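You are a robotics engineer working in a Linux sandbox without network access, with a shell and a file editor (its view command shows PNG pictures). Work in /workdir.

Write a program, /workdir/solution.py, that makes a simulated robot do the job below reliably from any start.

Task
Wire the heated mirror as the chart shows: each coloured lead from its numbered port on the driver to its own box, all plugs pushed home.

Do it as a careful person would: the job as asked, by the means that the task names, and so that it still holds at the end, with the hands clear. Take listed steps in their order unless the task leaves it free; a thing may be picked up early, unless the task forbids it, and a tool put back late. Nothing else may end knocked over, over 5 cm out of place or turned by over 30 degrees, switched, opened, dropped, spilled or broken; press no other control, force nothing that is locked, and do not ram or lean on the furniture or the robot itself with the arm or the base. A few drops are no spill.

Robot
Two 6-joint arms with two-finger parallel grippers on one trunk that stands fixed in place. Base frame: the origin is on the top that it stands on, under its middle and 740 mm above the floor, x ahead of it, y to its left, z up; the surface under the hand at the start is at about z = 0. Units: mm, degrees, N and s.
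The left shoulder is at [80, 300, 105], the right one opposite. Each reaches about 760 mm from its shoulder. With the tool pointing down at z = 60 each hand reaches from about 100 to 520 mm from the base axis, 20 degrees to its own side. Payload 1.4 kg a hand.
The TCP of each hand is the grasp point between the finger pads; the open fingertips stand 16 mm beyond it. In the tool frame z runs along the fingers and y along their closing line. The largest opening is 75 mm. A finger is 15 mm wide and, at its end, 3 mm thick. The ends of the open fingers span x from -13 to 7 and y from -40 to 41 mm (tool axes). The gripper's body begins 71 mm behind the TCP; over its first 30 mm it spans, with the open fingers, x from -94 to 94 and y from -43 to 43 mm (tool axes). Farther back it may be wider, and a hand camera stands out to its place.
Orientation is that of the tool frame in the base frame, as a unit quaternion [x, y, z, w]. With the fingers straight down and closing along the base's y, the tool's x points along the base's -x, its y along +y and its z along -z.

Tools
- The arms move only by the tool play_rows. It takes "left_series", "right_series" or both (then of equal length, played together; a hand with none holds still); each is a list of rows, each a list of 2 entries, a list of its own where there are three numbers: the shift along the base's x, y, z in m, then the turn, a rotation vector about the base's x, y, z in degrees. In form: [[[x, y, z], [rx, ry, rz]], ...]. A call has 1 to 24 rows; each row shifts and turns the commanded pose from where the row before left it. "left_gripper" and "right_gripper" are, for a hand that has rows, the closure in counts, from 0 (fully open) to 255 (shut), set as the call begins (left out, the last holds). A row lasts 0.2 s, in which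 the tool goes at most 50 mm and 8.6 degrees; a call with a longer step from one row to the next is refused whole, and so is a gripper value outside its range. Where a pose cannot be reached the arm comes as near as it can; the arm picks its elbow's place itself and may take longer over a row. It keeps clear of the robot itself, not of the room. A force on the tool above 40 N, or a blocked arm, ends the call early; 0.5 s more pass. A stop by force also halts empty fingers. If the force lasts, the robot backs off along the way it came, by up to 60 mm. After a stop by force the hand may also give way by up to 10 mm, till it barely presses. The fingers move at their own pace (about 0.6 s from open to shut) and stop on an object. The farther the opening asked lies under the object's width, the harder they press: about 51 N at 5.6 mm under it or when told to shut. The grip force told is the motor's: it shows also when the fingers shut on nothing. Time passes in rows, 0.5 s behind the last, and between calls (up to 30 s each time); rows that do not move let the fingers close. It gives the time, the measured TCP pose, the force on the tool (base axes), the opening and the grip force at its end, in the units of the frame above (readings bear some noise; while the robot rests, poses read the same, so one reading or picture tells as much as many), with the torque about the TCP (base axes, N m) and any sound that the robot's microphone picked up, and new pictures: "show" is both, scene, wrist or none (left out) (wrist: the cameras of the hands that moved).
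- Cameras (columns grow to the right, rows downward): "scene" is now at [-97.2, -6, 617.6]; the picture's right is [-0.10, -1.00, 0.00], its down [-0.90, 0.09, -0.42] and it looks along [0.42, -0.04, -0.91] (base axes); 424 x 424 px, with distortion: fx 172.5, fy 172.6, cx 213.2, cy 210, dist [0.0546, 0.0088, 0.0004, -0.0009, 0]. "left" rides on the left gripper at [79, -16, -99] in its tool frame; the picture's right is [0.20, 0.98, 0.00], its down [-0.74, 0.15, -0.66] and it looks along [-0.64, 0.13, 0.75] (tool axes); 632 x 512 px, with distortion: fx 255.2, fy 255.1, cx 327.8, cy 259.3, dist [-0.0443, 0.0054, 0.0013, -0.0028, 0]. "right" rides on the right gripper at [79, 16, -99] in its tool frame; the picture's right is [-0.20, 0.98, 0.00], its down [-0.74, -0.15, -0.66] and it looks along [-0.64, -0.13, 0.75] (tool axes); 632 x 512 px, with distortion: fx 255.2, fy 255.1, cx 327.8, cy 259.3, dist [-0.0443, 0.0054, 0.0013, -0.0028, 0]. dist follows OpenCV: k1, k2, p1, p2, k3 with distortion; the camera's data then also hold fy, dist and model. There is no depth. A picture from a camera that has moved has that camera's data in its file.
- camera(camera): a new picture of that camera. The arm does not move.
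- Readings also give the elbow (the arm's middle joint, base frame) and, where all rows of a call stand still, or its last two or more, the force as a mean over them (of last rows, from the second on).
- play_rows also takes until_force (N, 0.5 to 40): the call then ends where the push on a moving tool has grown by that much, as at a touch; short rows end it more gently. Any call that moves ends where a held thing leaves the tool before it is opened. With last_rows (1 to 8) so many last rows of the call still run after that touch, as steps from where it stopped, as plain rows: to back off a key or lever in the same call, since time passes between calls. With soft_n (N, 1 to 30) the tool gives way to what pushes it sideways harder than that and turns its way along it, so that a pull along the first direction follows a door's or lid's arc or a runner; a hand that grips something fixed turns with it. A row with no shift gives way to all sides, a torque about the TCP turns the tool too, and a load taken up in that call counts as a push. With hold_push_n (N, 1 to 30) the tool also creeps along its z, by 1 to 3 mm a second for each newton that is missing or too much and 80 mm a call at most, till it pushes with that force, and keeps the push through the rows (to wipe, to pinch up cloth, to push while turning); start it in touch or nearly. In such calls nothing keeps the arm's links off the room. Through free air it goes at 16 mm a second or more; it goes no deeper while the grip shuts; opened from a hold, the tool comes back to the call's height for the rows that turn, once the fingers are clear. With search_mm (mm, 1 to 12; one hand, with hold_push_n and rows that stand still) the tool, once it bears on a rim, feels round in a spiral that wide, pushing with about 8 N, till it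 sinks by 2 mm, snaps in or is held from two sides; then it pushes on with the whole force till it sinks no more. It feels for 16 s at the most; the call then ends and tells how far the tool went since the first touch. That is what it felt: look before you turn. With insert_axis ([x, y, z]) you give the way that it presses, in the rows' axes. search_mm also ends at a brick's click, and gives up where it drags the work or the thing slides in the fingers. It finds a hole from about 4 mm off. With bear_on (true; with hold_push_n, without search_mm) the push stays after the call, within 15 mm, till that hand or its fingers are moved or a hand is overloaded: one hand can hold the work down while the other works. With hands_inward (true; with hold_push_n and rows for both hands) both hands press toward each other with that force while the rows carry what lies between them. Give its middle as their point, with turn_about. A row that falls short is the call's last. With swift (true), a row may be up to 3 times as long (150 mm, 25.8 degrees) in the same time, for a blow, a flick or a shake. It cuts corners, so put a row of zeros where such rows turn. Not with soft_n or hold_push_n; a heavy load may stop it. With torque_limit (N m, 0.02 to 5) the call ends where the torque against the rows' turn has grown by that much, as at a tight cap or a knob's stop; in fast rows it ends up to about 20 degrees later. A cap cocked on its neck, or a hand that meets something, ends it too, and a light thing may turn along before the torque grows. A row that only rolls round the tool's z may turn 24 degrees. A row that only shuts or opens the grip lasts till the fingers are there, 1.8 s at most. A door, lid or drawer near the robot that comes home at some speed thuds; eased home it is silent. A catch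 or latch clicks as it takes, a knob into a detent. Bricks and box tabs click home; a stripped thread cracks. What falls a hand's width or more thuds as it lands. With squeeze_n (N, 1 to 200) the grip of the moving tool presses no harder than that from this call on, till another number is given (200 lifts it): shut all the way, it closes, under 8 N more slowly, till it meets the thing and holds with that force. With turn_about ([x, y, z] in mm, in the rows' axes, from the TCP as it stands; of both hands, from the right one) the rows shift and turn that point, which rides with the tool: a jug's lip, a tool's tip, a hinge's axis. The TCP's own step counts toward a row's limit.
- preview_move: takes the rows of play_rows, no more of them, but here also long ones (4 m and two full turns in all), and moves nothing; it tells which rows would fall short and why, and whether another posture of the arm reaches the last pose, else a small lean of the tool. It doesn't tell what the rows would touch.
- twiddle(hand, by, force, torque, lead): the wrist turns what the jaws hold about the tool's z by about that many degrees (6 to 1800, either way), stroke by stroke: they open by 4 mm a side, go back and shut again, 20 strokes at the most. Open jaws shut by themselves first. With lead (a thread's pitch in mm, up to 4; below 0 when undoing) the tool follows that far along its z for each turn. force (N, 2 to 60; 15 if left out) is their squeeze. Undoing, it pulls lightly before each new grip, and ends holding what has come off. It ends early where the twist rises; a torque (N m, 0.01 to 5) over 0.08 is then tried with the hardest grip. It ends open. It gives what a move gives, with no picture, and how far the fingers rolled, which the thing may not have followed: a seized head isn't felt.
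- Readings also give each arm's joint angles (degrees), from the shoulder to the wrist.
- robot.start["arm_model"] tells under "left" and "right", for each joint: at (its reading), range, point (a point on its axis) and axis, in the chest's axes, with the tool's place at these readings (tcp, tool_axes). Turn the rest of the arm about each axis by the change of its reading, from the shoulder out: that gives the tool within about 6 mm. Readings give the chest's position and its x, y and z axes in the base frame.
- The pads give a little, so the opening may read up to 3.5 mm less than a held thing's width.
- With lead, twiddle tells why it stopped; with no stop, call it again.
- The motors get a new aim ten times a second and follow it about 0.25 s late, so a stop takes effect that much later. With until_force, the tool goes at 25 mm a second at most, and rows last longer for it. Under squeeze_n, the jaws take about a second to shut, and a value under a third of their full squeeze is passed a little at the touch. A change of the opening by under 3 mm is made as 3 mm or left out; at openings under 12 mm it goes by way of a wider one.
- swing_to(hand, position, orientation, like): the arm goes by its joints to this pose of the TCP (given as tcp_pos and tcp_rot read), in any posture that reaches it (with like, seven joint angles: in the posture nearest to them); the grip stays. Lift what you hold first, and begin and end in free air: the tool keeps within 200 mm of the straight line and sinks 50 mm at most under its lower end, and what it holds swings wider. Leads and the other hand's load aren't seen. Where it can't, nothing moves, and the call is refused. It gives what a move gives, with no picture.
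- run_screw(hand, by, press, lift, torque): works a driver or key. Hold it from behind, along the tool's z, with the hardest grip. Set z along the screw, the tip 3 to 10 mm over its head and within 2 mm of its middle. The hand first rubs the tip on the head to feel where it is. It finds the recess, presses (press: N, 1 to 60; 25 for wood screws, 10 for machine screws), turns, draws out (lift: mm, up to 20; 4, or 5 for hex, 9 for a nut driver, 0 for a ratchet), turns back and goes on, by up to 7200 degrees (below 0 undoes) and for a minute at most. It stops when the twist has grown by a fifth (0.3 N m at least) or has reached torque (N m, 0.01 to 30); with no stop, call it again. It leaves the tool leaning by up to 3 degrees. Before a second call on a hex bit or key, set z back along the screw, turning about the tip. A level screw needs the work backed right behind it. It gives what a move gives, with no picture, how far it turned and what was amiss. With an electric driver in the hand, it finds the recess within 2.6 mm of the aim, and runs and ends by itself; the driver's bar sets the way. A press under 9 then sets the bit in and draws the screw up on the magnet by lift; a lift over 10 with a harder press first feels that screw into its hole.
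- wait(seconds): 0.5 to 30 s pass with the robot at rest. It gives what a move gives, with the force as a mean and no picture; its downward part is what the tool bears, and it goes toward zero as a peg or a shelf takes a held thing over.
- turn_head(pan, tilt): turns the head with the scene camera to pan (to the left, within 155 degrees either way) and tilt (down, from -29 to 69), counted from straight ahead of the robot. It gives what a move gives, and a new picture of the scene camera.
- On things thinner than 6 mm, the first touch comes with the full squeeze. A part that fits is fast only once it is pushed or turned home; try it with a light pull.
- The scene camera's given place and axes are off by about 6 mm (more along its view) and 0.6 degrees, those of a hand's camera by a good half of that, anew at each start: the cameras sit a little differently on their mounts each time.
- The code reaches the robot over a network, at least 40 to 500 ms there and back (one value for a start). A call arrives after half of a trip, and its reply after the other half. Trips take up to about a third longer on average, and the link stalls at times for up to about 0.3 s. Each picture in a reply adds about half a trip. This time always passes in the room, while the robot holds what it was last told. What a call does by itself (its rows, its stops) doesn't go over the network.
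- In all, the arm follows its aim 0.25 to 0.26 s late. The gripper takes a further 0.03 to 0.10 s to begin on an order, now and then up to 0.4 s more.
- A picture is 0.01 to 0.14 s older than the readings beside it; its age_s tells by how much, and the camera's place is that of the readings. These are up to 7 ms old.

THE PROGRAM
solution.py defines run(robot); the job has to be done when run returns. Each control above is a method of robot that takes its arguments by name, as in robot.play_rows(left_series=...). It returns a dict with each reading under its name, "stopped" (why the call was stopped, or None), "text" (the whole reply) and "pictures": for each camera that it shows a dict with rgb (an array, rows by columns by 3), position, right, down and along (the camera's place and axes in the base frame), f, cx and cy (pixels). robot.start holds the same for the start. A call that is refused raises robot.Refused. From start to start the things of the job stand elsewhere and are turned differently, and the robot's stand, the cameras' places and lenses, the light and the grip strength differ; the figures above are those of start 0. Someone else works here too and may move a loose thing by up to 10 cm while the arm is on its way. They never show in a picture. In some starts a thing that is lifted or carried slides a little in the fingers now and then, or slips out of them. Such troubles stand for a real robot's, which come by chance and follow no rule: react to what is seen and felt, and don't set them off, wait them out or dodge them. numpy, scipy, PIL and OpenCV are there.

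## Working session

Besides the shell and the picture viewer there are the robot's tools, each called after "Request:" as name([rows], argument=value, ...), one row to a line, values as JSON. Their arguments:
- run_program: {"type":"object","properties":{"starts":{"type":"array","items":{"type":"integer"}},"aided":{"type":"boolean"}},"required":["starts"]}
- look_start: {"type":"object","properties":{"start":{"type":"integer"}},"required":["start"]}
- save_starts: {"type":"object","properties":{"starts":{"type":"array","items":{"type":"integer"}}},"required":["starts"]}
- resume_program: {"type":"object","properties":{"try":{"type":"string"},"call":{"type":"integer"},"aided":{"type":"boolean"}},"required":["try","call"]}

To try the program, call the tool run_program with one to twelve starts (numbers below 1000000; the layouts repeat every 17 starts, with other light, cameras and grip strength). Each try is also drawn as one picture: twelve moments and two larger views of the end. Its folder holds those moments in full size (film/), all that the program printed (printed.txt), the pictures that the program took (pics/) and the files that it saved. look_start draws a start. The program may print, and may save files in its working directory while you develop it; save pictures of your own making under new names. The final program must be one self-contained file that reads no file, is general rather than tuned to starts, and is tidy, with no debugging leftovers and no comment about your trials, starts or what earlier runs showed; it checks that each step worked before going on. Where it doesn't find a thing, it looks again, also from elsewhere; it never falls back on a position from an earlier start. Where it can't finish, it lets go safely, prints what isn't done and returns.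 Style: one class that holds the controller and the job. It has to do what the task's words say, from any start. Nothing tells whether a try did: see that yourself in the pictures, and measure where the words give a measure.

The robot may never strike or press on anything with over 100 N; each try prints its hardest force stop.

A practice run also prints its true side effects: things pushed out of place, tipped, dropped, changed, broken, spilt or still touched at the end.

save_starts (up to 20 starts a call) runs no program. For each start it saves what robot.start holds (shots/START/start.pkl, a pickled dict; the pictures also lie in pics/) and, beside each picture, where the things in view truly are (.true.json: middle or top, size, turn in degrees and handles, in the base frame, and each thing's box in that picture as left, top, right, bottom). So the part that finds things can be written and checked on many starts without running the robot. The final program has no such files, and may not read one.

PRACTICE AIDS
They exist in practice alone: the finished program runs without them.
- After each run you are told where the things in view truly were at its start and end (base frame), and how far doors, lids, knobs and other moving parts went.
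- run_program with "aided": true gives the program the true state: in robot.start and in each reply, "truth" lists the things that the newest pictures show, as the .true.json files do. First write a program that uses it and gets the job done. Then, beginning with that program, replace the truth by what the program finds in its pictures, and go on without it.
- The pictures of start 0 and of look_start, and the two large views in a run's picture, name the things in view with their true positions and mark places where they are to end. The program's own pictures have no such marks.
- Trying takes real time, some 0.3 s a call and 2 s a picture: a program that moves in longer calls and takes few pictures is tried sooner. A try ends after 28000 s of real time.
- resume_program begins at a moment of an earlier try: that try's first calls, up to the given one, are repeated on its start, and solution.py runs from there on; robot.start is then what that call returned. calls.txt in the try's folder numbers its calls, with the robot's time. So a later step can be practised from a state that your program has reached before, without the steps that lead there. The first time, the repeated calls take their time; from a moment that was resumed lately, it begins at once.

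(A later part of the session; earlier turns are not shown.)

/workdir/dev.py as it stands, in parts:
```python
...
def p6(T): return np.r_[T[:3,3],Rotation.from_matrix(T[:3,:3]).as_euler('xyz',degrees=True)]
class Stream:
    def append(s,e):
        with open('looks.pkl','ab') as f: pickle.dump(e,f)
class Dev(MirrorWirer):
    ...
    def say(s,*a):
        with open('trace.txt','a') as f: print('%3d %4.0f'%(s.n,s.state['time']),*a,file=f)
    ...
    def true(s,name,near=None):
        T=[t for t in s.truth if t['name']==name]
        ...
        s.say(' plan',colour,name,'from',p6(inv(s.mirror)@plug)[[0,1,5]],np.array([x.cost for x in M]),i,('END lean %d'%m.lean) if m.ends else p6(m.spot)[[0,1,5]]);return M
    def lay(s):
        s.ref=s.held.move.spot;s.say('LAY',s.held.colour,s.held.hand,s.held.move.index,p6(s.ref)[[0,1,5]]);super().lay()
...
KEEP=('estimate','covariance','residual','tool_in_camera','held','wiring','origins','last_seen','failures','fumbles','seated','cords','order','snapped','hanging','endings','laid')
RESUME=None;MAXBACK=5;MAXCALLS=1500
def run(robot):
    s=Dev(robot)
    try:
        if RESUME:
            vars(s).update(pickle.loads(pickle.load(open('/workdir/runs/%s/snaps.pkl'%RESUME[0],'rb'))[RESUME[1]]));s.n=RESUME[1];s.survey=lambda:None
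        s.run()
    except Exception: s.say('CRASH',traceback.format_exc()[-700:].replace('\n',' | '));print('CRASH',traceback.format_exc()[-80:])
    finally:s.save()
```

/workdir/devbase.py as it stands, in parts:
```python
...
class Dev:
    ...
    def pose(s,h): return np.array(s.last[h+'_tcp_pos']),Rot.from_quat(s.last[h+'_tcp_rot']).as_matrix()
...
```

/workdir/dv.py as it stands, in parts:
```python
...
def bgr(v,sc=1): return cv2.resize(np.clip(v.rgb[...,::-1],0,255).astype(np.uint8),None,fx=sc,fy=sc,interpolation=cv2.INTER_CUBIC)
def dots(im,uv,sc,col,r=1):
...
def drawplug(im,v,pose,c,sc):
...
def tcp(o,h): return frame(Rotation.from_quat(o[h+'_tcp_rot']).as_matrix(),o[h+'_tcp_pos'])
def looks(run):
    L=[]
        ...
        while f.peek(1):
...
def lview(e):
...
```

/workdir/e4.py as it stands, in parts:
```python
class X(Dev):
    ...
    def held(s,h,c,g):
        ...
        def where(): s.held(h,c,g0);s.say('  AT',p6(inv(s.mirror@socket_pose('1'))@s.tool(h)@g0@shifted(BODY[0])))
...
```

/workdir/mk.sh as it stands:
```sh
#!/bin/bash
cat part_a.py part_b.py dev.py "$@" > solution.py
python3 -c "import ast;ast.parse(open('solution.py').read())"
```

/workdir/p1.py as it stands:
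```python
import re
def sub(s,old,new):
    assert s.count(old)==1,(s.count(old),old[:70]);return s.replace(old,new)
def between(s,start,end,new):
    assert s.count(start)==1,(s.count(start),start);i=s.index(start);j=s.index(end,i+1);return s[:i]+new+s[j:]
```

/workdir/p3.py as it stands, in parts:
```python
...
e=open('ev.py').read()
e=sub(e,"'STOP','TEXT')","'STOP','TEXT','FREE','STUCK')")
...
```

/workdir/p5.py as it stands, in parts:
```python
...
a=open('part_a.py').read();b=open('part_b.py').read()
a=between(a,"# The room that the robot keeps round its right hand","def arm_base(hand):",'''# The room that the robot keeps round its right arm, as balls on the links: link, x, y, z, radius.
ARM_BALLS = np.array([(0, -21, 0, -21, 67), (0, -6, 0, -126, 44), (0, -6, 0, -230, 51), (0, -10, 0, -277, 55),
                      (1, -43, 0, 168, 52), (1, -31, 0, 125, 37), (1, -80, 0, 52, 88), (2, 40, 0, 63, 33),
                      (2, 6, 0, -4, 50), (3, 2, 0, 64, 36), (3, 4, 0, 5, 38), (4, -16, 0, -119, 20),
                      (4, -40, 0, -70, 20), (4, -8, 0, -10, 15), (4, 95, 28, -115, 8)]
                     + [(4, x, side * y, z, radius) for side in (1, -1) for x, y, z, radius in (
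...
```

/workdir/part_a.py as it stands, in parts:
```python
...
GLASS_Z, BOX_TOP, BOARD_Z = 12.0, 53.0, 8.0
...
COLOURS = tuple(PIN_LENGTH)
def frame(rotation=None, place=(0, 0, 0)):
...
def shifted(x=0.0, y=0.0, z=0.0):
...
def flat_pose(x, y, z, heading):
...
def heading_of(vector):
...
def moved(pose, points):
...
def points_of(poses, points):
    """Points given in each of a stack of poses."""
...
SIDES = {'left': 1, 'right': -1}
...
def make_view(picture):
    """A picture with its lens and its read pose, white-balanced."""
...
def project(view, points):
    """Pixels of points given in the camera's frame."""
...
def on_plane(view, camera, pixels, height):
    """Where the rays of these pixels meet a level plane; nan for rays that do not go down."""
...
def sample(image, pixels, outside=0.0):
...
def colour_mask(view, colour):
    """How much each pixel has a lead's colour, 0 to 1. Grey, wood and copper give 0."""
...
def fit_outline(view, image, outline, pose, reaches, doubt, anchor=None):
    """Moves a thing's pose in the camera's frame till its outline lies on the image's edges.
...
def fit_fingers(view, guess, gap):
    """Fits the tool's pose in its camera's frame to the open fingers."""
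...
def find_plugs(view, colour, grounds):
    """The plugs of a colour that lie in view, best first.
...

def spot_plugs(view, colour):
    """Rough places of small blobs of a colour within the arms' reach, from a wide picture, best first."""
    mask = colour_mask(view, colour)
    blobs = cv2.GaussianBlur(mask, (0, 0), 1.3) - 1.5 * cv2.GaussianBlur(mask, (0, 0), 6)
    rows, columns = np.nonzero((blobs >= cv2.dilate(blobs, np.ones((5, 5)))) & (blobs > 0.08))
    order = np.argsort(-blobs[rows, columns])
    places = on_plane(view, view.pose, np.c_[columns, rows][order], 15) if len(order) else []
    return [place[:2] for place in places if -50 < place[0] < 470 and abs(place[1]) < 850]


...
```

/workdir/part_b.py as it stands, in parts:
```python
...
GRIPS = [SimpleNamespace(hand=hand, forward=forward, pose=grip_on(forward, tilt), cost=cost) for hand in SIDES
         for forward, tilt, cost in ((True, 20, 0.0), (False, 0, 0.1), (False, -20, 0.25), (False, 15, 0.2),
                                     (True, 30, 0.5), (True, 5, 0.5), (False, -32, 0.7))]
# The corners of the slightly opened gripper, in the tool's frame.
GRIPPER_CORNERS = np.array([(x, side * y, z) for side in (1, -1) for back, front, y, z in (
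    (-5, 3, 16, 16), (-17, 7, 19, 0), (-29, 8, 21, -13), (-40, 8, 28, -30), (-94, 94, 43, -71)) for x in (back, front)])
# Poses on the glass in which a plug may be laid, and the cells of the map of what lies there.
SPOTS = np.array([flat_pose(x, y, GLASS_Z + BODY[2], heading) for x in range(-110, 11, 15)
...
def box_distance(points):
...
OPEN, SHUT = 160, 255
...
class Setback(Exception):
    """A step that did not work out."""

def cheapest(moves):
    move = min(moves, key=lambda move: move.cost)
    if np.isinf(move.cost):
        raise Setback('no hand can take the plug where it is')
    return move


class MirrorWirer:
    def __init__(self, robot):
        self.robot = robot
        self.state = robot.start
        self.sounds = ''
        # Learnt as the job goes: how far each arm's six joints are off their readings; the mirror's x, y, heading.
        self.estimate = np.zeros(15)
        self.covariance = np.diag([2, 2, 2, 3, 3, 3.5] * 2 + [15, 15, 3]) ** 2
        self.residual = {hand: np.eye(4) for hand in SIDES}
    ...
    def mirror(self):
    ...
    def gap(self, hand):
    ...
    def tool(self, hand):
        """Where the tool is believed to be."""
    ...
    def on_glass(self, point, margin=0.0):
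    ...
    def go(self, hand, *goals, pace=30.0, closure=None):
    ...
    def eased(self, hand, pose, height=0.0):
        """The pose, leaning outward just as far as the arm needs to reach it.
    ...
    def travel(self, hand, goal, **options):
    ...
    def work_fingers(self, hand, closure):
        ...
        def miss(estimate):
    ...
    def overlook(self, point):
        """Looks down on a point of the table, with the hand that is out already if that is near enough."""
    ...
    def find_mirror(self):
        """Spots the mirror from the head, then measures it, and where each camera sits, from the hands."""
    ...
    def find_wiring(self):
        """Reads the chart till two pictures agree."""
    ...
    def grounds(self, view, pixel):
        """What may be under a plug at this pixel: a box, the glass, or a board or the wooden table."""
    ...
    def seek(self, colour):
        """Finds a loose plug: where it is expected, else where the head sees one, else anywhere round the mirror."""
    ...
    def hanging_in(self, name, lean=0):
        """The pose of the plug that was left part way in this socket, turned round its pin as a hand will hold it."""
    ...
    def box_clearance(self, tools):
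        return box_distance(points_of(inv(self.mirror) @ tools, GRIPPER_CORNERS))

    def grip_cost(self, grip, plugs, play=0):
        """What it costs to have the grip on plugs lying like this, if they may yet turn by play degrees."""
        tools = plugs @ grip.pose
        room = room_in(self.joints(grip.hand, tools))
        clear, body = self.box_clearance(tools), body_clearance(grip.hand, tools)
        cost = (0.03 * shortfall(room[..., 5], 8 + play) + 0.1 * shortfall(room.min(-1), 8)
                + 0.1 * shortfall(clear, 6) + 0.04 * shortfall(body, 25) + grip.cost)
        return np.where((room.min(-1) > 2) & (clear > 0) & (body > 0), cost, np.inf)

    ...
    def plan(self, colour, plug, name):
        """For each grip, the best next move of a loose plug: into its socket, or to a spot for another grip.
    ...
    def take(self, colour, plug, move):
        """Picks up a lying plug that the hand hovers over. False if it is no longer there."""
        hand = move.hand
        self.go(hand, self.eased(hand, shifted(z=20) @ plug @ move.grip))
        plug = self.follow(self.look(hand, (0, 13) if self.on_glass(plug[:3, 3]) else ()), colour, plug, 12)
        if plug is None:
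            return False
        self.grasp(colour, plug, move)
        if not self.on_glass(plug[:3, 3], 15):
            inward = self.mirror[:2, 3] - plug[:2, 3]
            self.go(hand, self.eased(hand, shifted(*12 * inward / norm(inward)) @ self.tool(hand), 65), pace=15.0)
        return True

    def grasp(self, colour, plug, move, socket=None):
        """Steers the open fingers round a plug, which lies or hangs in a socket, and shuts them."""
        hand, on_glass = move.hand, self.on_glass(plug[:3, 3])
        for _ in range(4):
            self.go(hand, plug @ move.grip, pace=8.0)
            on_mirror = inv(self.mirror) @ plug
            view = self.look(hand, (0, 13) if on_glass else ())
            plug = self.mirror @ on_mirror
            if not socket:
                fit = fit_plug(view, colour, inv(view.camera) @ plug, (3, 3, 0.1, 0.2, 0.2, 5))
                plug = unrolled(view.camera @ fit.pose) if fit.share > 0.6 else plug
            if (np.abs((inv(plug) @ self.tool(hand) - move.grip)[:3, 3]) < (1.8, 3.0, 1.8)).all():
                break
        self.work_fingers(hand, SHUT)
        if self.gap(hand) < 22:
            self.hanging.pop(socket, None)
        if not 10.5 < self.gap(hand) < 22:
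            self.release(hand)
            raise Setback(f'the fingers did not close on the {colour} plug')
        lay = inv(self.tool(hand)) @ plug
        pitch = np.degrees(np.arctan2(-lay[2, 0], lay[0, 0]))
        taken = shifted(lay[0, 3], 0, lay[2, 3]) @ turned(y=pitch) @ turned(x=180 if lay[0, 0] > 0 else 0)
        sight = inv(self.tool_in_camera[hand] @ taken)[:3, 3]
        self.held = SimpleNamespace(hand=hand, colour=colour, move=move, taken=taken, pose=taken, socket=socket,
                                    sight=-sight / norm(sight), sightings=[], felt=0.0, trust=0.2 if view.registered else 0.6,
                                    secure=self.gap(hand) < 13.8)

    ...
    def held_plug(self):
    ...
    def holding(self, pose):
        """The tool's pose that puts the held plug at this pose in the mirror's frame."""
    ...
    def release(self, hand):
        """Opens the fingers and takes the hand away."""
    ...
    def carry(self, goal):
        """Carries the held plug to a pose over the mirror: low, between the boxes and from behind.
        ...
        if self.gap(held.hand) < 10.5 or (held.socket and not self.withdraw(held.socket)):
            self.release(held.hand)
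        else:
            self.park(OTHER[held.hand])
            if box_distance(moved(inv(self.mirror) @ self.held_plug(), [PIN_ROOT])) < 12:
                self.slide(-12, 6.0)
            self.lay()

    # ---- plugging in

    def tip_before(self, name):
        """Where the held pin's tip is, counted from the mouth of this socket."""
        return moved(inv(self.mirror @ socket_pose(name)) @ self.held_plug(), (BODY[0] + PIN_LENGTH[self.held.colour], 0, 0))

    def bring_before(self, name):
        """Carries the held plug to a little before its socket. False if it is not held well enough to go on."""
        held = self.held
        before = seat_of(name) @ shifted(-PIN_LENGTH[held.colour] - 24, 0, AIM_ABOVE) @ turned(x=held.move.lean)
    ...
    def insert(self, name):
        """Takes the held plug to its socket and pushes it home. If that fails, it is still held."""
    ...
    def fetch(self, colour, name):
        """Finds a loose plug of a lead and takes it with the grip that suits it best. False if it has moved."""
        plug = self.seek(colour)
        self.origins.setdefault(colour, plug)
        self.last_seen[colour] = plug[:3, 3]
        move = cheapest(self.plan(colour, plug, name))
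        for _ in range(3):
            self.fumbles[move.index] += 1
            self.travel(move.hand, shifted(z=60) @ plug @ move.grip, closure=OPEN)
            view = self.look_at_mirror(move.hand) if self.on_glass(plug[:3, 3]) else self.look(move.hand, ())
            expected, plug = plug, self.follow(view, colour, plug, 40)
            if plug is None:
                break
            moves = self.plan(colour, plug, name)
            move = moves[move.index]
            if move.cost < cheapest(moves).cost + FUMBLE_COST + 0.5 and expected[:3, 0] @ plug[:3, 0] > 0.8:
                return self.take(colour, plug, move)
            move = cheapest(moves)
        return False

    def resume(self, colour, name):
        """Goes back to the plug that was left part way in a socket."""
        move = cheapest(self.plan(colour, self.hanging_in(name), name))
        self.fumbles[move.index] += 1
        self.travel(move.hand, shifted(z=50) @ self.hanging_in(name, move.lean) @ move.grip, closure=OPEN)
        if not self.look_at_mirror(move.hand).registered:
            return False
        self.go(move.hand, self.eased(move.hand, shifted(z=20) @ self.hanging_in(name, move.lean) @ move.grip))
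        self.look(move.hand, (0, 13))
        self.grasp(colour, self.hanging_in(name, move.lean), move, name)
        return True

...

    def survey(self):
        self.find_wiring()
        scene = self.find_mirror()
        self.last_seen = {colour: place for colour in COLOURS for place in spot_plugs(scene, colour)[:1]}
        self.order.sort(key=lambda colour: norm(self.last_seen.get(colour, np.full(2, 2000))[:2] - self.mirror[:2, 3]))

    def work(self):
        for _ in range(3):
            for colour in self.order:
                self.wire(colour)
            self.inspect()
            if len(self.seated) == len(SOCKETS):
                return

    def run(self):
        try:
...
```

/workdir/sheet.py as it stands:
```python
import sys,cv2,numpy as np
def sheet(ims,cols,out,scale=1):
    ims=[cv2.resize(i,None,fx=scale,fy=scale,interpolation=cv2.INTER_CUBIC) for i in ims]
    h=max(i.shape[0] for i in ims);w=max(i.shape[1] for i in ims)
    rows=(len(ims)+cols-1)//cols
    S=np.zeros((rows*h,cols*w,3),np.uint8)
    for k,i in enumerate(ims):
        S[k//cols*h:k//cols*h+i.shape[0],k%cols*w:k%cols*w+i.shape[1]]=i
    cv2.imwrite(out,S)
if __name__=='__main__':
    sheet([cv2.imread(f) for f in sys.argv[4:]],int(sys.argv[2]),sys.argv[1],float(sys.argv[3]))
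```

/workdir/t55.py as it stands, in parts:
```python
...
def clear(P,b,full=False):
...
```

```bash
cd /workdir && cp part_a.py bak32_a.py && cp part_b.py bak32_b.py && python3 - <<'E'
from p1 import *
s=open('part_a.py').read()
s=between(s,"    image, doubt = 0.7 * np.log(view.rgb.max(2) + 10)","    return max(fits, key=lambda fit: fit.good)",
'''    image, doubt = 0.7 * np.log(view.rgb.max(2) + 10), np.array([7, 7, 7, 0.35, 0.35, 0.35])
    fits = [fit_outline(view, image, np.array(rows), shifted(*offset) @ guess, (9, 6, 4, 3, 2), doubt, guess)
            for offset in product((-5, 0, 5), (-5, 0, 5), range(-18, 19, 6))]
''')
open('part_a.py','w').write(s)
E
cat > t61.py <<'E'
from dv import *
import sys
R=[]
for st in list(range(17))+list(range(100,140)):
    try: S=pickle.load(open(f'shots/{st}/start.pkl','rb'))
    except Exception: continue
    out=''
    for h in SIDES:
        v=make_view(S['pictures'][h]);g=inv(v.pose)@tcp(S,h);t=time.time();f=fit_fingers(v,g,S[h+'_finger_gap']);d=(f.pose[:3,3]-g[:3,3])
        R.append((st,h,f.share,*d,time.time()-t))
R=np.array([(r[0],r[1]=='left',*r[2:]) for r in R])
print(len(R),'sd',R[:,3:6].std(0),'mean',R[:,3:6].mean(0),'max',np.abs(R[:,3:6]).max(0),'t',R[:,6].mean())
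np.set_printoptions(precision=2)
print(np.percentile(R[:,2],[0,2,5,10,25,50]));print(R[R[:,2]<0.8][:,:6])
E
python3 t61.py
```

```text
114 sd [2.4 2.  3.8] mean [-0.1 -0.3 -0.5] max [6.3 5.6 9.2] t 0.2532925417548732
[0.83 0.86 0.86 0.87 0.9  0.92]
[]
```

```bash
cd /workdir && python3 - <<'E'
from p1 import *
s=open('part_a.py').read()
s=sub(s,'''def spot_plugs(view, colour):''','''def trace_cord(view, colour, plug, lengths):
    """Places on a lying plug's cord, up to these lengths behind its middle and as far as the picture shows it."""
    pixels = np.argwhere(colour_mask(view, colour) > 0.35)[:, ::-1]
    points = np.nan_to_num(on_plane(view, view.camera, pixels, BOARD_Z), nan=1e4)
    local = moved(inv(plug), points)
    points = points[(norm(local, axis=1) < max(lengths)) & (np.abs(local[:, :2]) > (28, 14)).any(1)]
    points = np.r_[[moved(plug, (-30, 0, 0))[:2]], 2 * np.unique(np.round(points[:, :2] / 2), axis=0)]
    graph = cKDTree(points).sparse_distance_matrix(cKDTree(points), 12.0).tocsr()
    along, before = dijkstra(graph, indices=0, return_predecessors=True)
    path = [np.where(np.isfinite(along), along, 0).argmax()]
    while path[0]:
        path.insert(0, before[path[0]])
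    lengths = [length - 30 for length in lengths if length - 30 < along[path[-1]]]
    return np.array([np.interp(lengths, along[path], points[path, axis]) for axis in (0, 1)]).T


def spot_plugs(view, colour):''')
open('part_a.py','w').write(s)

s=open('part_b.py').read()
s=between(s,"# The corners of the slightly opened gripper","# Poses on the glass in which",
'''# Points on the slightly opened fingers and on the gripper's body, in the tool's frame.
GRIPPER_POINTS = np.array([(x, side * y, z) for side in (1, -1) for back, front, y, z in (
    (-5, 3, 16, 16), (-17, 7, 19, 0), (-29, 8, 21, -13), (-40, 8, 28, -30)) for x in (back, front)]
    + [(side * x, y, z) for side in (1, -1) for y in (-43, -22, 0, 22, 43)
       for x, z in ((60, -71), (94, -71), (94, -86), (94, -101))])
''')
s=sub(s,'''        return box_distance(points_of(inv(self.mirror) @ tools, GRIPPER_CORNERS))
''','''        """How far the gripper keeps from the mirror's boxes at these poses."""
        points = points_of(inv(self.mirror) @ tools, GRIPPER_POINTS)
        low = points[..., 2].reshape(-1, len(GRIPPER_POINTS)).min(0) < BOX_TOP + 25
        return box_distance(points[..., low, :])
''')
s=sub(s,"(room.min(-1) > 2) & (clear > 0) & (body > 0), cost","(room.min(-1) > 2) & (clear > 2) & (body > 0), cost")
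s=between(s,"        if not self.on_glass(plug[:3, 3], 15):\n            inward","    def grasp(",
'''        self.slacken()
        return True

    def slacken(self):
        """Lifts what was taken beside the mirror toward it, as the cord may be taut."""
        hand, place = self.held.hand, self.held_plug()[:3, 3]
        if not self.on_glass(place, 15):
            inward = self.mirror[:2, 3] - place[:2]
            self.go(hand, self.eased(hand, shifted(*12 * inward / norm(inward)) @ self.tool(hand), 65), pace=15.0)

''')
s=sub(s,'''        for _ in range(4):
            self.go(hand, plug @ move.grip, pace=8.0)''','''        for step in range(4):
            self.go(hand, plug @ move.grip, pace=8.0)''')
s=sub(s,'''            if (np.abs((inv(plug) @ self.tool(hand) - move.grip)[:3, 3]) < (1.8, 3.0, 1.8)).all():
                break
''','''            miss = (inv(plug) @ self.tool(hand) - move.grip)[:3, 3]
            if (np.abs(miss) < (1.8, 3.0, 1.8)).all():
                break
            if step and miss[2] > 6:
                self.release(hand)
                raise Setback(f'something keeps the fingers from the {colour} plug')
''')
s=sub(s,'''    # ---- plugging in
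''','''    def tow(self, colour, plug):
        """Draws a plug that the hands cannot take onto the glass, by a hold on its cord."""
        self.fumbles.clear()
        self.failures[colour] += 1
        view, lengths = self.overlook(moved(plug, (-50, 0, 0))), np.arange(40, 180, 10)
        places = trace_cord(view, colour, plug, lengths)
        if len(places) < 3:
            raise Setback(f'the {colour} cord was not seen')
        holds = []
        for before, place, after in zip(places, places[1:], places[2:]):
            ground = self.grounds(view, project(view, moved(inv(view.camera), (*place, BOARD_Z))))[-1][0]
            holds.append(flat_pose(*place, ground + 2, heading_of(after - before)))
        holds, lengths = np.array(holds), lengths[1:len(holds) + 1]
        outward = np.sign(moved(inv(self.mirror), plug[:3, 3])[1])
        spots = np.array([flat_pose(-25, outward * (60 - length), GLASS_Z + 7, -90 * outward) for length in lengths])
        others = np.max([colour_mask(view, other) for other in COLOURS if other != colour], axis=0)
        crowded = sample(cv2.dilate(others, np.ones((35, 35))), project(view, moved(inv(view.camera), holds[:, :3, 3])))
        costs = np.array([self.grip_cost(grip, holds) + self.grip_cost(grip, self.mirror @ spots) for grip in GRIPS])
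        costs += 2 * crowded + 0.02 * np.abs(lengths - (120, 70, 95)[self.failures[colour] % 3])
        if np.isinf(costs.min()):
            raise Setback(f'no hand can take the {colour} plug or its cord')
        row, column = np.unravel_index(costs.argmin(), costs.shape)
        hand, pinch = GRIPS[row].hand, holds[column] @ GRIPS[row].pose
        self.travel(hand, shifted(z=30) @ pinch, closure=OPEN)
        for _ in range(2):
            self.go(hand, pinch, pace=8.0)
        self.work_fingers(hand, SHUT)
        self.held = SimpleNamespace(hand=hand, colour=colour, pose=inv(GRIPS[row].pose), socket=None)
        try:
            self.slacken()
            self.carry(spots[column] @ shifted(-50, 0, 45))
            self.go(hand, self.holding(spots[column]), pace=12.0)
        finally:
            self.release(hand)

    # ---- plugging in
''')
s=sub(s,'''        move = cheapest(self.plan(colour, plug, name))
        for _ in range(3):
            self.fumbles[move.index] += 1
''','''        move = cheapest(self.plan(colour, plug, name))
        while np.isfinite(move.cost) and sum(self.fumbles.values()) < 3:
            self.fumbles[move.index] += 1
''')
s=sub(s,'''            if plug is None:
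                break
            moves = self.plan(colour, plug, name)''','''            if plug is None:
                return False
            moves = self.plan(colour, plug, name)''')
s=sub(s,'''            move = cheapest(moves)
        return False

    def resume''','''            move = cheapest(moves)
        self.tow(colour, plug)
        return False

    def resume''')
s=between(s,"def cheapest(moves):","class MirrorWirer",'''def cheapest(moves):
    return min(moves, key=lambda move: move.cost)


''')
s=sub(s,'''        move = cheapest(self.plan(colour, self.hanging_in(name), name))
''','''        move = cheapest(self.plan(colour, self.hanging_in(name), name))
        if np.isinf(move.cost):
            raise Setback(f'no hand can push the plug in {name}')
''')
s=sub(s,'''"""Finds a loose plug of a lead and takes it with the grip that suits it best. False if it has moved."""''','''"""Finds a loose plug of a lead and takes it with the grip that suits it best. Tells whether it is held."""''')
s=between(s,"    def survey(self):","    def work(self):",'''    def survey(self):
        """Finds the chart, the mirror and the leads. The nearest leads come first, so none is drawn across another."""
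        self.find_wiring()
        scene = self.find_mirror()
        self.last_seen = {colour: place for colour in COLOURS for place in spot_plugs(scene, colour)[:1]}
        distances = {}
        for colour in sorted(COLOURS, key=lambda colour: self.last_seen.get(colour, (0, 0))[1]):
            try:
                self.last_seen[colour] = self.seek(colour)[:3, 3]
                distances[colour] = norm(self.last_seen[colour] - self.mirror[:3, 3])
            except Setback as setback:
                print(f'Setback: {setback}')
        self.order.sort(key=lambda colour: distances.get(colour, np.inf))

''')
open('part_b.py','w').write(s)

s=open('dev.py').read()
s=sub(s,"    def lay(s):","""    def tow(s,colour,plug):
        s.say('NOTE TOW',colour,p6(inv(s.mirror)@plug)[[0,1,5]]);super().tow(colour,plug);s.say('  towed',s.true(colour+' plug'))
    def slacken(s):
        s.say('   slacken gap',s.gap(s.held.hand),p6(inv(s.mirror)@s.held_plug()));super().slacken()
    def lay(s):""")
open('dev.py','w').write(s)
E
grep -n "ADVANCE green LAMP" runs/032_start27/trace.txt | head -2; grep -n "ADVANCE green 4" runs/032_start32/trace.txt | head -2
cat > t62.py <<'E'
from dv import *
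import sys
exec(open('part_b.py').read())
ims=[]
for run,n,c in (('032_start27',331,'green'),('032_start32',353,'green'),('032_start25',236,'yellow'),('032_start25',552,'red')):
    L=looks(run);e=min([e for e in L if e['hand']!='scene'],key=lambda e:abs(e['n']-n));v=lview(e)
    class R: start={}
    s=MirrorWirer(R);s.estimate[12:]=(*e['mirror'][:2,3],heading_of(e['mirror'][:,0]))
    P=find_plugs(v,c,s.grounds);im=bgr(v)
    for p in P:
        drawplug(im,v,inv(v.camera)@p.pose,c,1);t=time.time()
        pl=trace_cord(v,c,p.pose,np.arange(40,180,10));print(run,e['n'],p6(p.pose),len(pl),time.time()-t)
        dots(im,project(v,moved(inv(v.camera),np.c_[pl,np.full(len(pl),8)])),1,(255,0,255),2)
    ims.append(im[:400])
sheet(ims,2,'v/a.png')
E
python3 t62.py
```

```text
233:328  520 ADVANCE green LAMP B
241:346  556 ADVANCE green LAMP B
250:349  614 ADVANCE green 4
265:370  645 ADVANCE green 4
032_start32 358 [181.8 463.3  17.1   0.    4.  142.9] 14 0.023162841796875
032_start25 227 [395.  -96.9  19.7  -0.   -4.7   0.3] 14 0.030280351638793945
032_start25 542 [ 413.6 -180.8   19.7   -0.     4.6    7.5] 14 0.043016910552978516
```

View /workdir/v/a.png

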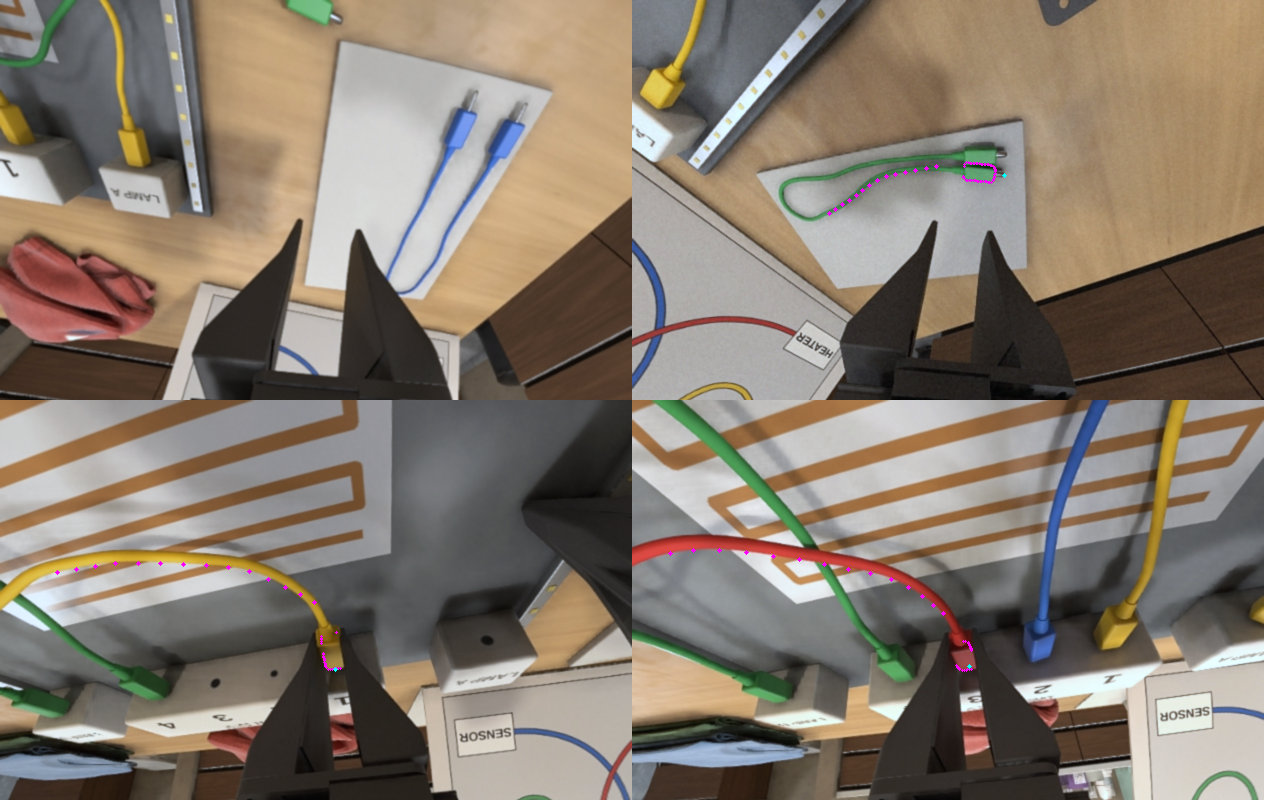

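```bash
cd /workdir && sed -n 225,250p runs/032_start27/trace.txt | cut -c1-220; sed -n 248,268p runs/032_start32/trace.txt | cut -c1-220
```

```text
319  501     look r 159 0.85  corr [-0.2 -0.2 -0.3  0.1  0.  -0.1] F [-2.3, -2.0, -0.8] gap 11.9
319  501    at [-12.1   0.1   1.4   9.8  -0.1  -0.3] true [-11.8   0.3   2. ] 89 held [-1.  -0.1  0.  -0.7]  
322  508    push 14   
323  508     look r 143 0.86  corr [-0.8 -0.9  0.2  0.1  0.   0.2] F [0.7, -0.2, 2.0] gap 11.9
323  508    at [-4.3 -0.4  1.3 10.   0.4 -0.5] true [-3.7  0.6  2. ] 89 held [-1.1 -0.3 -0.1 -1.9]  
325  513 HEARD snap
325  513    push 20 snap  
325  513 SEATED 4 [237.2  -0.    6. ]
328  520 ADVANCE green LAMP B
335  524  endings LAMP B [5.6 5.4 8.  inf 6.1 5.4 8.1 0.6 inf inf inf 1.2 1.1 inf] [-10 -20 -42   0 -20 -20 -30   0   0   0   0   0   0   0] calls 7
337  530     look l 26 0.61 NOREG corr [ 0.  0.  0. -0.  0. -0.] F [1.1, -0.9, 1.2] gap 28.1
342  541     look r 260 0.84  corr [ 0.5  2.5 -1.   0.4 -0.5  0.1] F [-7.9, -7.7, -5.9] gap 28.1
345  550     look l 106 0.82  corr [ 0.5 -2.1 -0.2  0.5 -0.8 -0.1] F [1.9, -0.1, 0.2] gap 28.1
345  550   seek green calls 10 [-43.7 278.2  14.8   3.   80.6] [(165, 271, 9, 176.0, 82)]
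345  550  plan green LAMP B from [-43.7 278.2  80.6] [inf inf inf inf inf inf inf inf inf inf inf inf inf inf] 0 [  10. -150.  -24.]
345  550 SETBACK no hand can take the plug where it is
346  556 ADVANCE green LAMP B
348  559     look l 176 0.85  corr [-0.4 -0.1 -0.4 -0.2  0.2  0.1] F [1.0, 0.8, 0.6] gap 28.1
348  559   seek green calls 2 [-43.5 278.2  10.9   3.2  80.6] [(165, 271, 9, 176.0, 82)]
348  559  plan green LAMP B from [-43.5 278.2  80.6] [inf inf inf inf inf inf inf inf inf inf inf inf inf inf] 0 [  10. -150.  -24.]
348  559 SETBACK no hand can take the plug where it is
349  566 ADVANCE green LAMP B
351  570     look l 173 0.83  corr [ 0.5  0.4  0.1 -0.   0.  -0.1] F [4.6, 0.5, 2.7] gap 28.1
351  570   seek green calls 2 [-43.7 278.2  12.4   1.6  81.1] [(165, 271, 9, 176.0, 82)]
351  570  plan green LAMP B from [-43.7 278.2  81.1] [inf inf inf inf inf inf inf inf inf inf inf inf inf inf] 0 [  10. -150.  -24.]
351  570 SETBACK no hand can take the plug where it is
345  604    push 16 snap  
345  604 SEATED LAMP A [291.6 126.7   2.1]
349  614 ADVANCE green 4
356  618  endings 4 [0.8 inf inf inf 1.4 1.1 inf 0.8 inf 5.5 inf 1.3 1.5 5.4] [-10   0   0   0 -20   0   0   0   0  42   0   0  30  30] calls 7
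358  623     look l 12 0.65 NOREG corr [ 0.  0.  0.  0.  0. -0.] F [0.6, 1.2, 0.9] gap 28.1
358  623   seek green calls 2 [-97.1 340.8  16.5   2.3 141.5] [(185, 462, 15, -125.0, 90)]
358  623  plan green 4 from [-97.1 340.8 141.5] [3.8 2.  2.2 2.3 4.9 4.6 3.1 inf inf inf inf inf inf inf] 1 [  -5.  -60. -108.]
360  630     look l - NOREG corr [-0.  0.  0.  0.  0. -0.] F [0.4, 0.3, 0.9] gap 28.1
360  630    plug [182.7 462.5  15.9   0.   -2.6 145.8] [(185, 462, 15, -125.0, 90)]
360  630  plan green 4 from [-96.2 339.6 143.7] [3.8 2.7 2.2 2.3 5.  4.6 3.1 inf inf inf inf inf inf inf] 2 [ -20.  -75. -108.]
362  634     look l - NOREG corr [ 0.  0.  0.  0.  0. -0.] F [-3.3, -2.2, -0.6] gap 28.1
362  634    plug [182.1 462.7  16.5   0.   -8.7 146.4] [(185, 462, 15, -125.0, 90)]
364  636     look l - NOREG corr [-0. -0.  0. -0.  0.  0.] F [-2.1, -3.1, 13.7] gap 28.1
366  637     look l - NOREG corr [-0. -0. -0. -0.  0.  0.] F [2.4, -6.5, 21.1] gap 28.2
368  639     look l - NOREG corr [-0. -0. -0. -0.  0.  0.] F [3.5, -8.2, 29.3] gap 28.2
369  640 STOP stopped in row 1 (left hand): the force on the tool passed its limit at 40 N (the readings are from after the stop); the commanded pose is now the measured one
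369  640 SETBACK the left hand was stopped: stopped in row 1 (left hand): the force on the tool passed its limit at 40 N (the readings are from after the stop); the commanded pose is now the measured one
370  645 ADVANCE green 4
372  647     look l 9 0.75 NOREG corr [0. 0. 0. 0. 0. 0.] F [0.1, 0.9, 1.1] gap 28.1
372  647   seek green calls 2 [-106.6  330.    17.4    6.2  144.9] [(176, 451, 15, -116.0, 90)]
372  647  plan green 4 from [-106.6  330.   144.9] [3.8 2.7 2.2 2.3 4.9 4.6 3.1 inf inf inf inf inf inf inf] 2 [ -20.  -75. -108.]
```

```bash
cd /workdir && python3 - <<'E'
from p1 import *
s=open('dev.py').read()
s=sub(s,"        if RESUME:\n","        RESUME=min(RESUMES,key=lambda r:abs(r[2]-robot.start['time'])) if robot.start['time']>5 else None\n        if RESUME:\n")
s=sub(s,"RESUME=None;MAXBACK","RESUMES=[];MAXBACK")
open('dev.py','w').write(s)
E
cat > e33.py <<'E'
RESUMES=[('032_start27',328,520),('032_start32',349,614)]
E
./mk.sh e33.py
```

```text
(no output)
```

Request:
resume_program(try="032_start27", call=328, aided=true)

```text
start 27: the program ran to its end; ended at 1110 s after 323 calls; force stops 2, the hardest at 47 N; side effects: lm board b tipped; lm board b on the floor; lm red a on the floor; lm red b on the floor; lm mirror was pushed out of place; picture: runs/035_start27/film.png
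truly, at the start (base frame, mm): yellow lead middle [315.0, -308.0, 11.0]; yellow plug middle [192.0, -306.0, 15.0], turned -81.0 degrees; yellow plug middle [198.0, -347.0, 15.0], turned -81.0 degrees; blue lead middle [318.0, 442.0, 11.0]; blue plug middle [194.0, 447.0, 15.0], turned -83.0 degrees; blue plug middle [199.0, 405.0, 15.0], turned -83.0 degrees; red lead middle [328.0, -391.0, 11.0]; green lead middle [329.0, 359.0, 11.0]; green plug middle [207.0, 364.0, 15.0], turned -83.0 degrees; green plug middle [212.0, 322.0, 15.0], turned -83.0 degrees; lead board middle [294.0, 396.0, 4.0], turned -83.0 degrees; cable board middle [291.0, -354.0, 4.0], turned -81.0 degrees; folded blue t-shirt middle [568.0, -397.0, 31.0], turned 1.0 degrees; folded green t-shirt middle [565.0, -399.0, 10.0], turned -1.0 degrees; wiring chart middle [575.0, 400.0, 133.0], turned -91.0 degrees; heated mirror middle [233.0, -2.0, 27.0], turned -85.0 degrees
truly, at the end (base frame, mm): yellow lead middle [219.0, -462.0, 22.0]; yellow plug middle [288.0, -462.0, 32.0], turned 66.0 degrees; yellow plug middle [330.0, -381.0, 34.0], turned 38.0 degrees; blue lead middle [318.0, 442.0, 11.0]; blue plug middle [194.0, 447.0, 15.0], turned -83.0 degrees; blue plug middle [199.0, 405.0, 15.0], turned -83.0 degrees; red lead middle [336.0, -654.0, -726.0]; red plug middle [233.0, -596.0, -733.0], turned 17.0 degrees; red plug middle [213.0, -648.0, -733.0], turned 69.0 degrees; green lead middle [179.0, -539.0, 32.0]; green plug middle [174.0, -539.0, 23.0], turned 115.0 degrees; green plug middle [232.0, -574.0, 32.0], turned 64.0 degrees; heated mirror middle [204.0, -490.0, 26.0], turned -116.0 degrees; lead board middle [294.0, 396.0, 4.0], turned -83.0 degrees; folded green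 t-shirt middle [565.0, -399.0, 10.0], turned -1.0 degrees; folded blue t-shirt middle [568.0, -397.0, 31.0], turned 1.0 degrees
Setback: the left hand did not arrive
Setback: the left hand did not arrive
Setback: the right hand did not arrive
Setback: the right arm cannot reach its goal
Setback: the right hand did not arrive
Setback: the right hand did not arrive
Setback: the fingers did not close on the green plug
Setback: the fingers did not close on the green plug
Setback: the right hand did not arrive
CRASH         ^^^^^^^^^^^^^^^^^^^^^^^^^^^^^^^^^^^^^^^
RuntimeError: too many setbacks
```

```bash
cd /workdir && ls runs | tail -3; sed -n 1,60p runs/035_start27/trace.txt | cut -c1-230; sed -n 326,372p runs/035_start27/calls.txt | cut -c1-160
```

```text
032_start31
032_start32
035_start27
328  520 ADVANCE green LAMP B
350  524  endings LAMP B [5.6 5.4 8.  inf 9.3 5.4 inf 0.6 inf inf inf 1.2 1.1 inf] [-10 -20 -42   0   0 -20   0   0   0   0   0   0   0   0] calls 22
352  531     look l 25 0.62 NOREG corr [ 0.  0.  0. -0.  0. -0.] F [-0.9, 0.9, -2.3] gap 28.1
357  542     look r 265 0.84  corr [ 0.6  1.8 -0.8  0.4 -0.4  0.1] F [-2.0, -2.1, -2.0] gap 28.1
360  550     look l 106 0.81  corr [ 0.3 -2.1 -0.4  0.5 -0.7  0. ] F [1.3, -0.1, 1.4] gap 28.1
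360  550   seek green calls 10 [-43.4 278.8  13.5   0.4  80.5] [(165, 271, 9, 176.0, 82)]
360  550  plan green LAMP B from [-43.4 278.8  80.5] [inf inf inf inf inf inf inf inf inf inf inf inf inf inf] 0 [  10. -150.  -24.]
360  550 NOTE TOW green [-43.4 278.8  80.5]
362  557     look l 367 0.91  corr [-0.4  0.6  1.1 -0.4  0.  -0.1] F [-1.7, 2.3, -1.5] gap 28.1
368  580    slacken gap 2.9 [-26.2 144.7  20.5   0.1   0.6 -51. ]
373  588   towed [(163, 67, 28, -118.0, 57), (302, -59, 34, 96.0, 90)]
373  588 ADVANCE green LAMP B
375  590     look r 344 0.88  corr [-0.4 -0.7  1.5 -0.1 -0.   0.1] F [-1.7, -2.4, -1.7] gap 27.8
379  602     look l 330 0.89  corr [ 0.8  1.1  0.6 -0.3  0.6  0.1] F [-0.4, 0.5, -0.5] gap 28.1
379  602   seek green calls 6 [-61.5  73.   19.4  -5.8  82.4] [(163, 67, 28, -119.0, 56)]
379  602  plan green LAMP B from [-61.5  73.   82.4] [inf 3.7 3.8 4.  inf inf inf 3.6 inf inf inf 4.7 4.6 inf] 7 END lean 0
383  620     look r 211 0.89  corr [ 2.9 -0.2  0.1 -0.   0.6 -0.2] F [1.0, 5.3, 2.7] gap 27.8
383  620 LOST green [168.4  66.5  19.4  -0.   -5.8  88.4] [(163, 67, 28, -119.0, 56), (302, -59, 34, 96.0, 90)]
383  620 ADVANCE green LAMP B
388  633     look l 335 0.91  corr [ 0.5  0.   0.2 -0.1 -0.1 -0.1] F [-0.8, 2.2, -1.4] gap 28.1
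388  633   seek green calls 5 [-62.8  74.5  20.6   2.2  80.6] [(163, 67, 28, -119.0, 56)]
388  633  plan green LAMP B from [-62.8  74.5  80.6] [inf 3.7 3.8 3.9 inf inf 5.2 4.3 inf inf inf 4.7 4.6 inf] 1 [  10. -150. -144.]
390  640     look l 237 0.90  corr [ 0.9  0.3  0.4  0.1  0.3 -0. ] F [0.4, -1.1, 1.8] gap 28.1
390  640    plug [167.4  65.1  19.8   0.    9.9  84.4] [(163, 67, 28, -119.0, 56)]
390  640  plan green LAMP B from [-62.4  71.8  78.4] [inf 4.2 3.8 3.8 inf inf 4.7 4.3 inf inf inf 4.7 4.6 inf] 2 [ -20.  -15. -132.]
392  646     look l 212 0.91  corr [ 0.4  0.2  0.4  0.2 -0.   0.2] F [3.9, -5.5, 2.8] gap 28.1
392  646    plug [165.8  67.5  25.9  -0.   30.   81.3] [(163, 68, 28, -122.0, 58)]
394  648     look l 186 0.79  corr [-0.3 -0.8 -0.3  0.1  0.1  0.2] F [1.4, -4.0, 1.2] gap 28.1
395  649   took left 1 gap 12.2 calls 3  [-3.3  0.  -3.6]
395  649    slacken gap 12.2 [-67.2  75.3  26.    1.2  30.   76.3]
395  649 LAY green left 1 [ -20.  -15. -132.]
399  656     look l 237 0.88  corr [-3.3 -0.3 -0.9 -0.  -0.7 -0.5] F [-2.8, 13.0, -5.0] gap 12.2
399  656    at [-54.5 -14.3  42.8  -4.3   6.8   1.3] true [-52.9 -14.   45.5] 84 held [ 2.   0.1  3.5 -2.3]  
400  658 SETBACK the left hand did not arrive
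400  658 LAY green left 1 [ -20.  -15. -132.]
403  660     look l 239 0.88  corr [ 2.1  0.4  0.3 -0.3 -0.3  0.2] F [3.2, 14.4, -0.7] gap 12.2
403  660    at [-48.1 -11.7  30.   -2.    4.1  -0.2] true [-46.4 -11.   32.5] 86 held [ 2.2  0.2  3.9 -1. ]  
405  661     look l 109 0.36 NOREG corr [ 0.  0.  0. -0.  0. -0.] F [0.1, 17.3, -0.6] gap 12.2
405  661    at [ 0.7  4.9 12.9  1.3 -2.  -0.6] true [-43.  -10.8  15.5] 93 held [ 2.9  0.3  4.9 -1.5]  NOREG
409  670 TEXT ['left hand out of reach, approached as far as the arm can: row 19 (row 19: joint 4 at its end (1 is at the shoulder); short by 35.0 mm and 1.0 degrees)']
410  672 ADVANCE green LAMP B
425  672  endings LAMP B [6.3 6.6 8.4 5.3 inf 5.1 inf 0.6 inf inf inf 1.1 1.1 inf] [-30 -20 -42 -20   0 -20   0   0   0   0   0   0   0   0] calls 15
428  681     look r 223 0.61 NOREG corr [ 0.  0.  0. -0.  0.  0.] F [-1.1, -2.4, -1.4] gap 27.8
430  684     look r 303 0.91  corr [-1.9  0.4 -0.3  0.2 -0.7  0.1] F [-1.4, -2.6, -2.1] gap 27.8
434  697     look r 244 0.85  corr [-0.4  0.3 -1.7  0.  -0.   0. ] F [-2.2, -1.3, -0.6] gap 27.8
436  700     look r 312 0.92  corr [ 0.6 -1.   2.1 -0.1  0.1  0. ] F [1.7, 2.2, 0.1] gap 27.8
438  702     look r 320 0.85  corr [-0.4  0.2 -0.9 -0.1  0.2  0. ] F [4.5, 3.2, 2.0] gap 27.8
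440  704     look r 263 0.86  corr [ 0.2 -0.1 -0.1  0.1 -0.3 -0. ] F [-2.4, -1.4, -1.7] gap 27.8
442  707     look r 342 0.94  corr [ 0.7 -0.1  2.1  0.1  0.4  0. ] F [0.5, 2.2, 1.0] gap 27.8
444  709     look r 211 0.87  corr [-0.3  1.3 -1.9 -0.  -0.3 -0.3] F [-2.1, -2.3, -1.0] gap 27.8
446  712     look r 357 0.87  corr [-1.1 -1.5  0.7  0.   0.1  0.4] F [2.2, 1.8, 1.9] gap 27.8
448  714     look r 313 0.86  corr [ 0.3  1.7 -1.  -0.1 -0.1 -0.3] F [-1.1, -0.4, -1.4] gap 27.8
452  725     look l 201 0.87  corr [-1.5 -0.   2.7 -0.2  0.6 -0. ] F [1.5, -1.0, 1.1] gap 28.4
454  728     look l 311 0.83  corr [ 0.2 -2.4 -2.8  0.7 -0.6  0. ] F [-5.0, 0.7, -4.5] gap 28.4
454  728   seek green calls 29 [ -12.8   54.9   20.5   -0.7 -174.5] [(193, -10, 21, -72.0, 90)]
454  728  plan green LAMP B from [ -12.8   54.9 -174.5] [1.8 3.2 3.4 3.5 inf 3.6 inf inf 2.  2.3 2.4 inf inf inf] 0 [  10. -135.  -48.]
456  737     look l 303 0.87  corr [ 2.5  1.4 -1.1 -0.1  0.7 -0.3] F [-0.4, 2.4, 0.4] gap 28.4
456  737 LOST green [ 197.2   -8.8   20.5    0.    -0.7 -163.9] [(193, -10, 21, -72.0, 90), (288, -114, 34, 101.0, 91)]
456  737 ADVANCE green LAMP B
464  746  endings LAMP B [7.3 7.2 7.7 7.2 inf 5.5 inf 0.8 inf inf inf 1.4 1.3 inf] [-30 -30 -42 -30   0 -30   0  10   0   0   0   0   0   0] calls 8
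326 514.4 s play_rows
327 518.6 s play_rows
328 519.7 s play_rows
329 524.1 s play_rows
330 525.8 s preview_move
331 525.9 s preview_move
332 526.0 s preview_move
333 526.1 s preview_move
334 526.1 s preview_move
335 526.2 s preview_move
336 526.3 s preview_move
337 526.4 s preview_move
338 526.4 s preview_move
339 526.5 s preview_move
340 526.6 s preview_move
341 526.6 s preview_move
342 526.8 s preview_move
343 526.8 s preview_move
344 526.9 s preview_move
345 527.0 s preview_move
346 527.0 s preview_move
347 527.1 s preview_move
348 527.2 s preview_move
349 527.3 s preview_move
350 527.3 s preview_move
351 530.7 s play_rows
352 530.7 s camera
353 534.0 s play_rows
354 535.0 s turn_head
355 540.4 s play_rows
356 541.6 s play_rows
357 541.6 s camera
358 546.8 s play_rows
359 550.4 s play_rows
360 550.4 s camera
361 557.3 s play_rows
362 557.3 s camera
363 562.0 s play_rows
364 567.5 s play_rows
365 571.9 s play_rows
366 573.4 s play_rows
367 574.4 s play_rows
368 580.3 s play_rows
369 580.4 s preview_move
370 583.6 s play_rows
371 585.3 s play_rows
372 586.7 s play_rows
```

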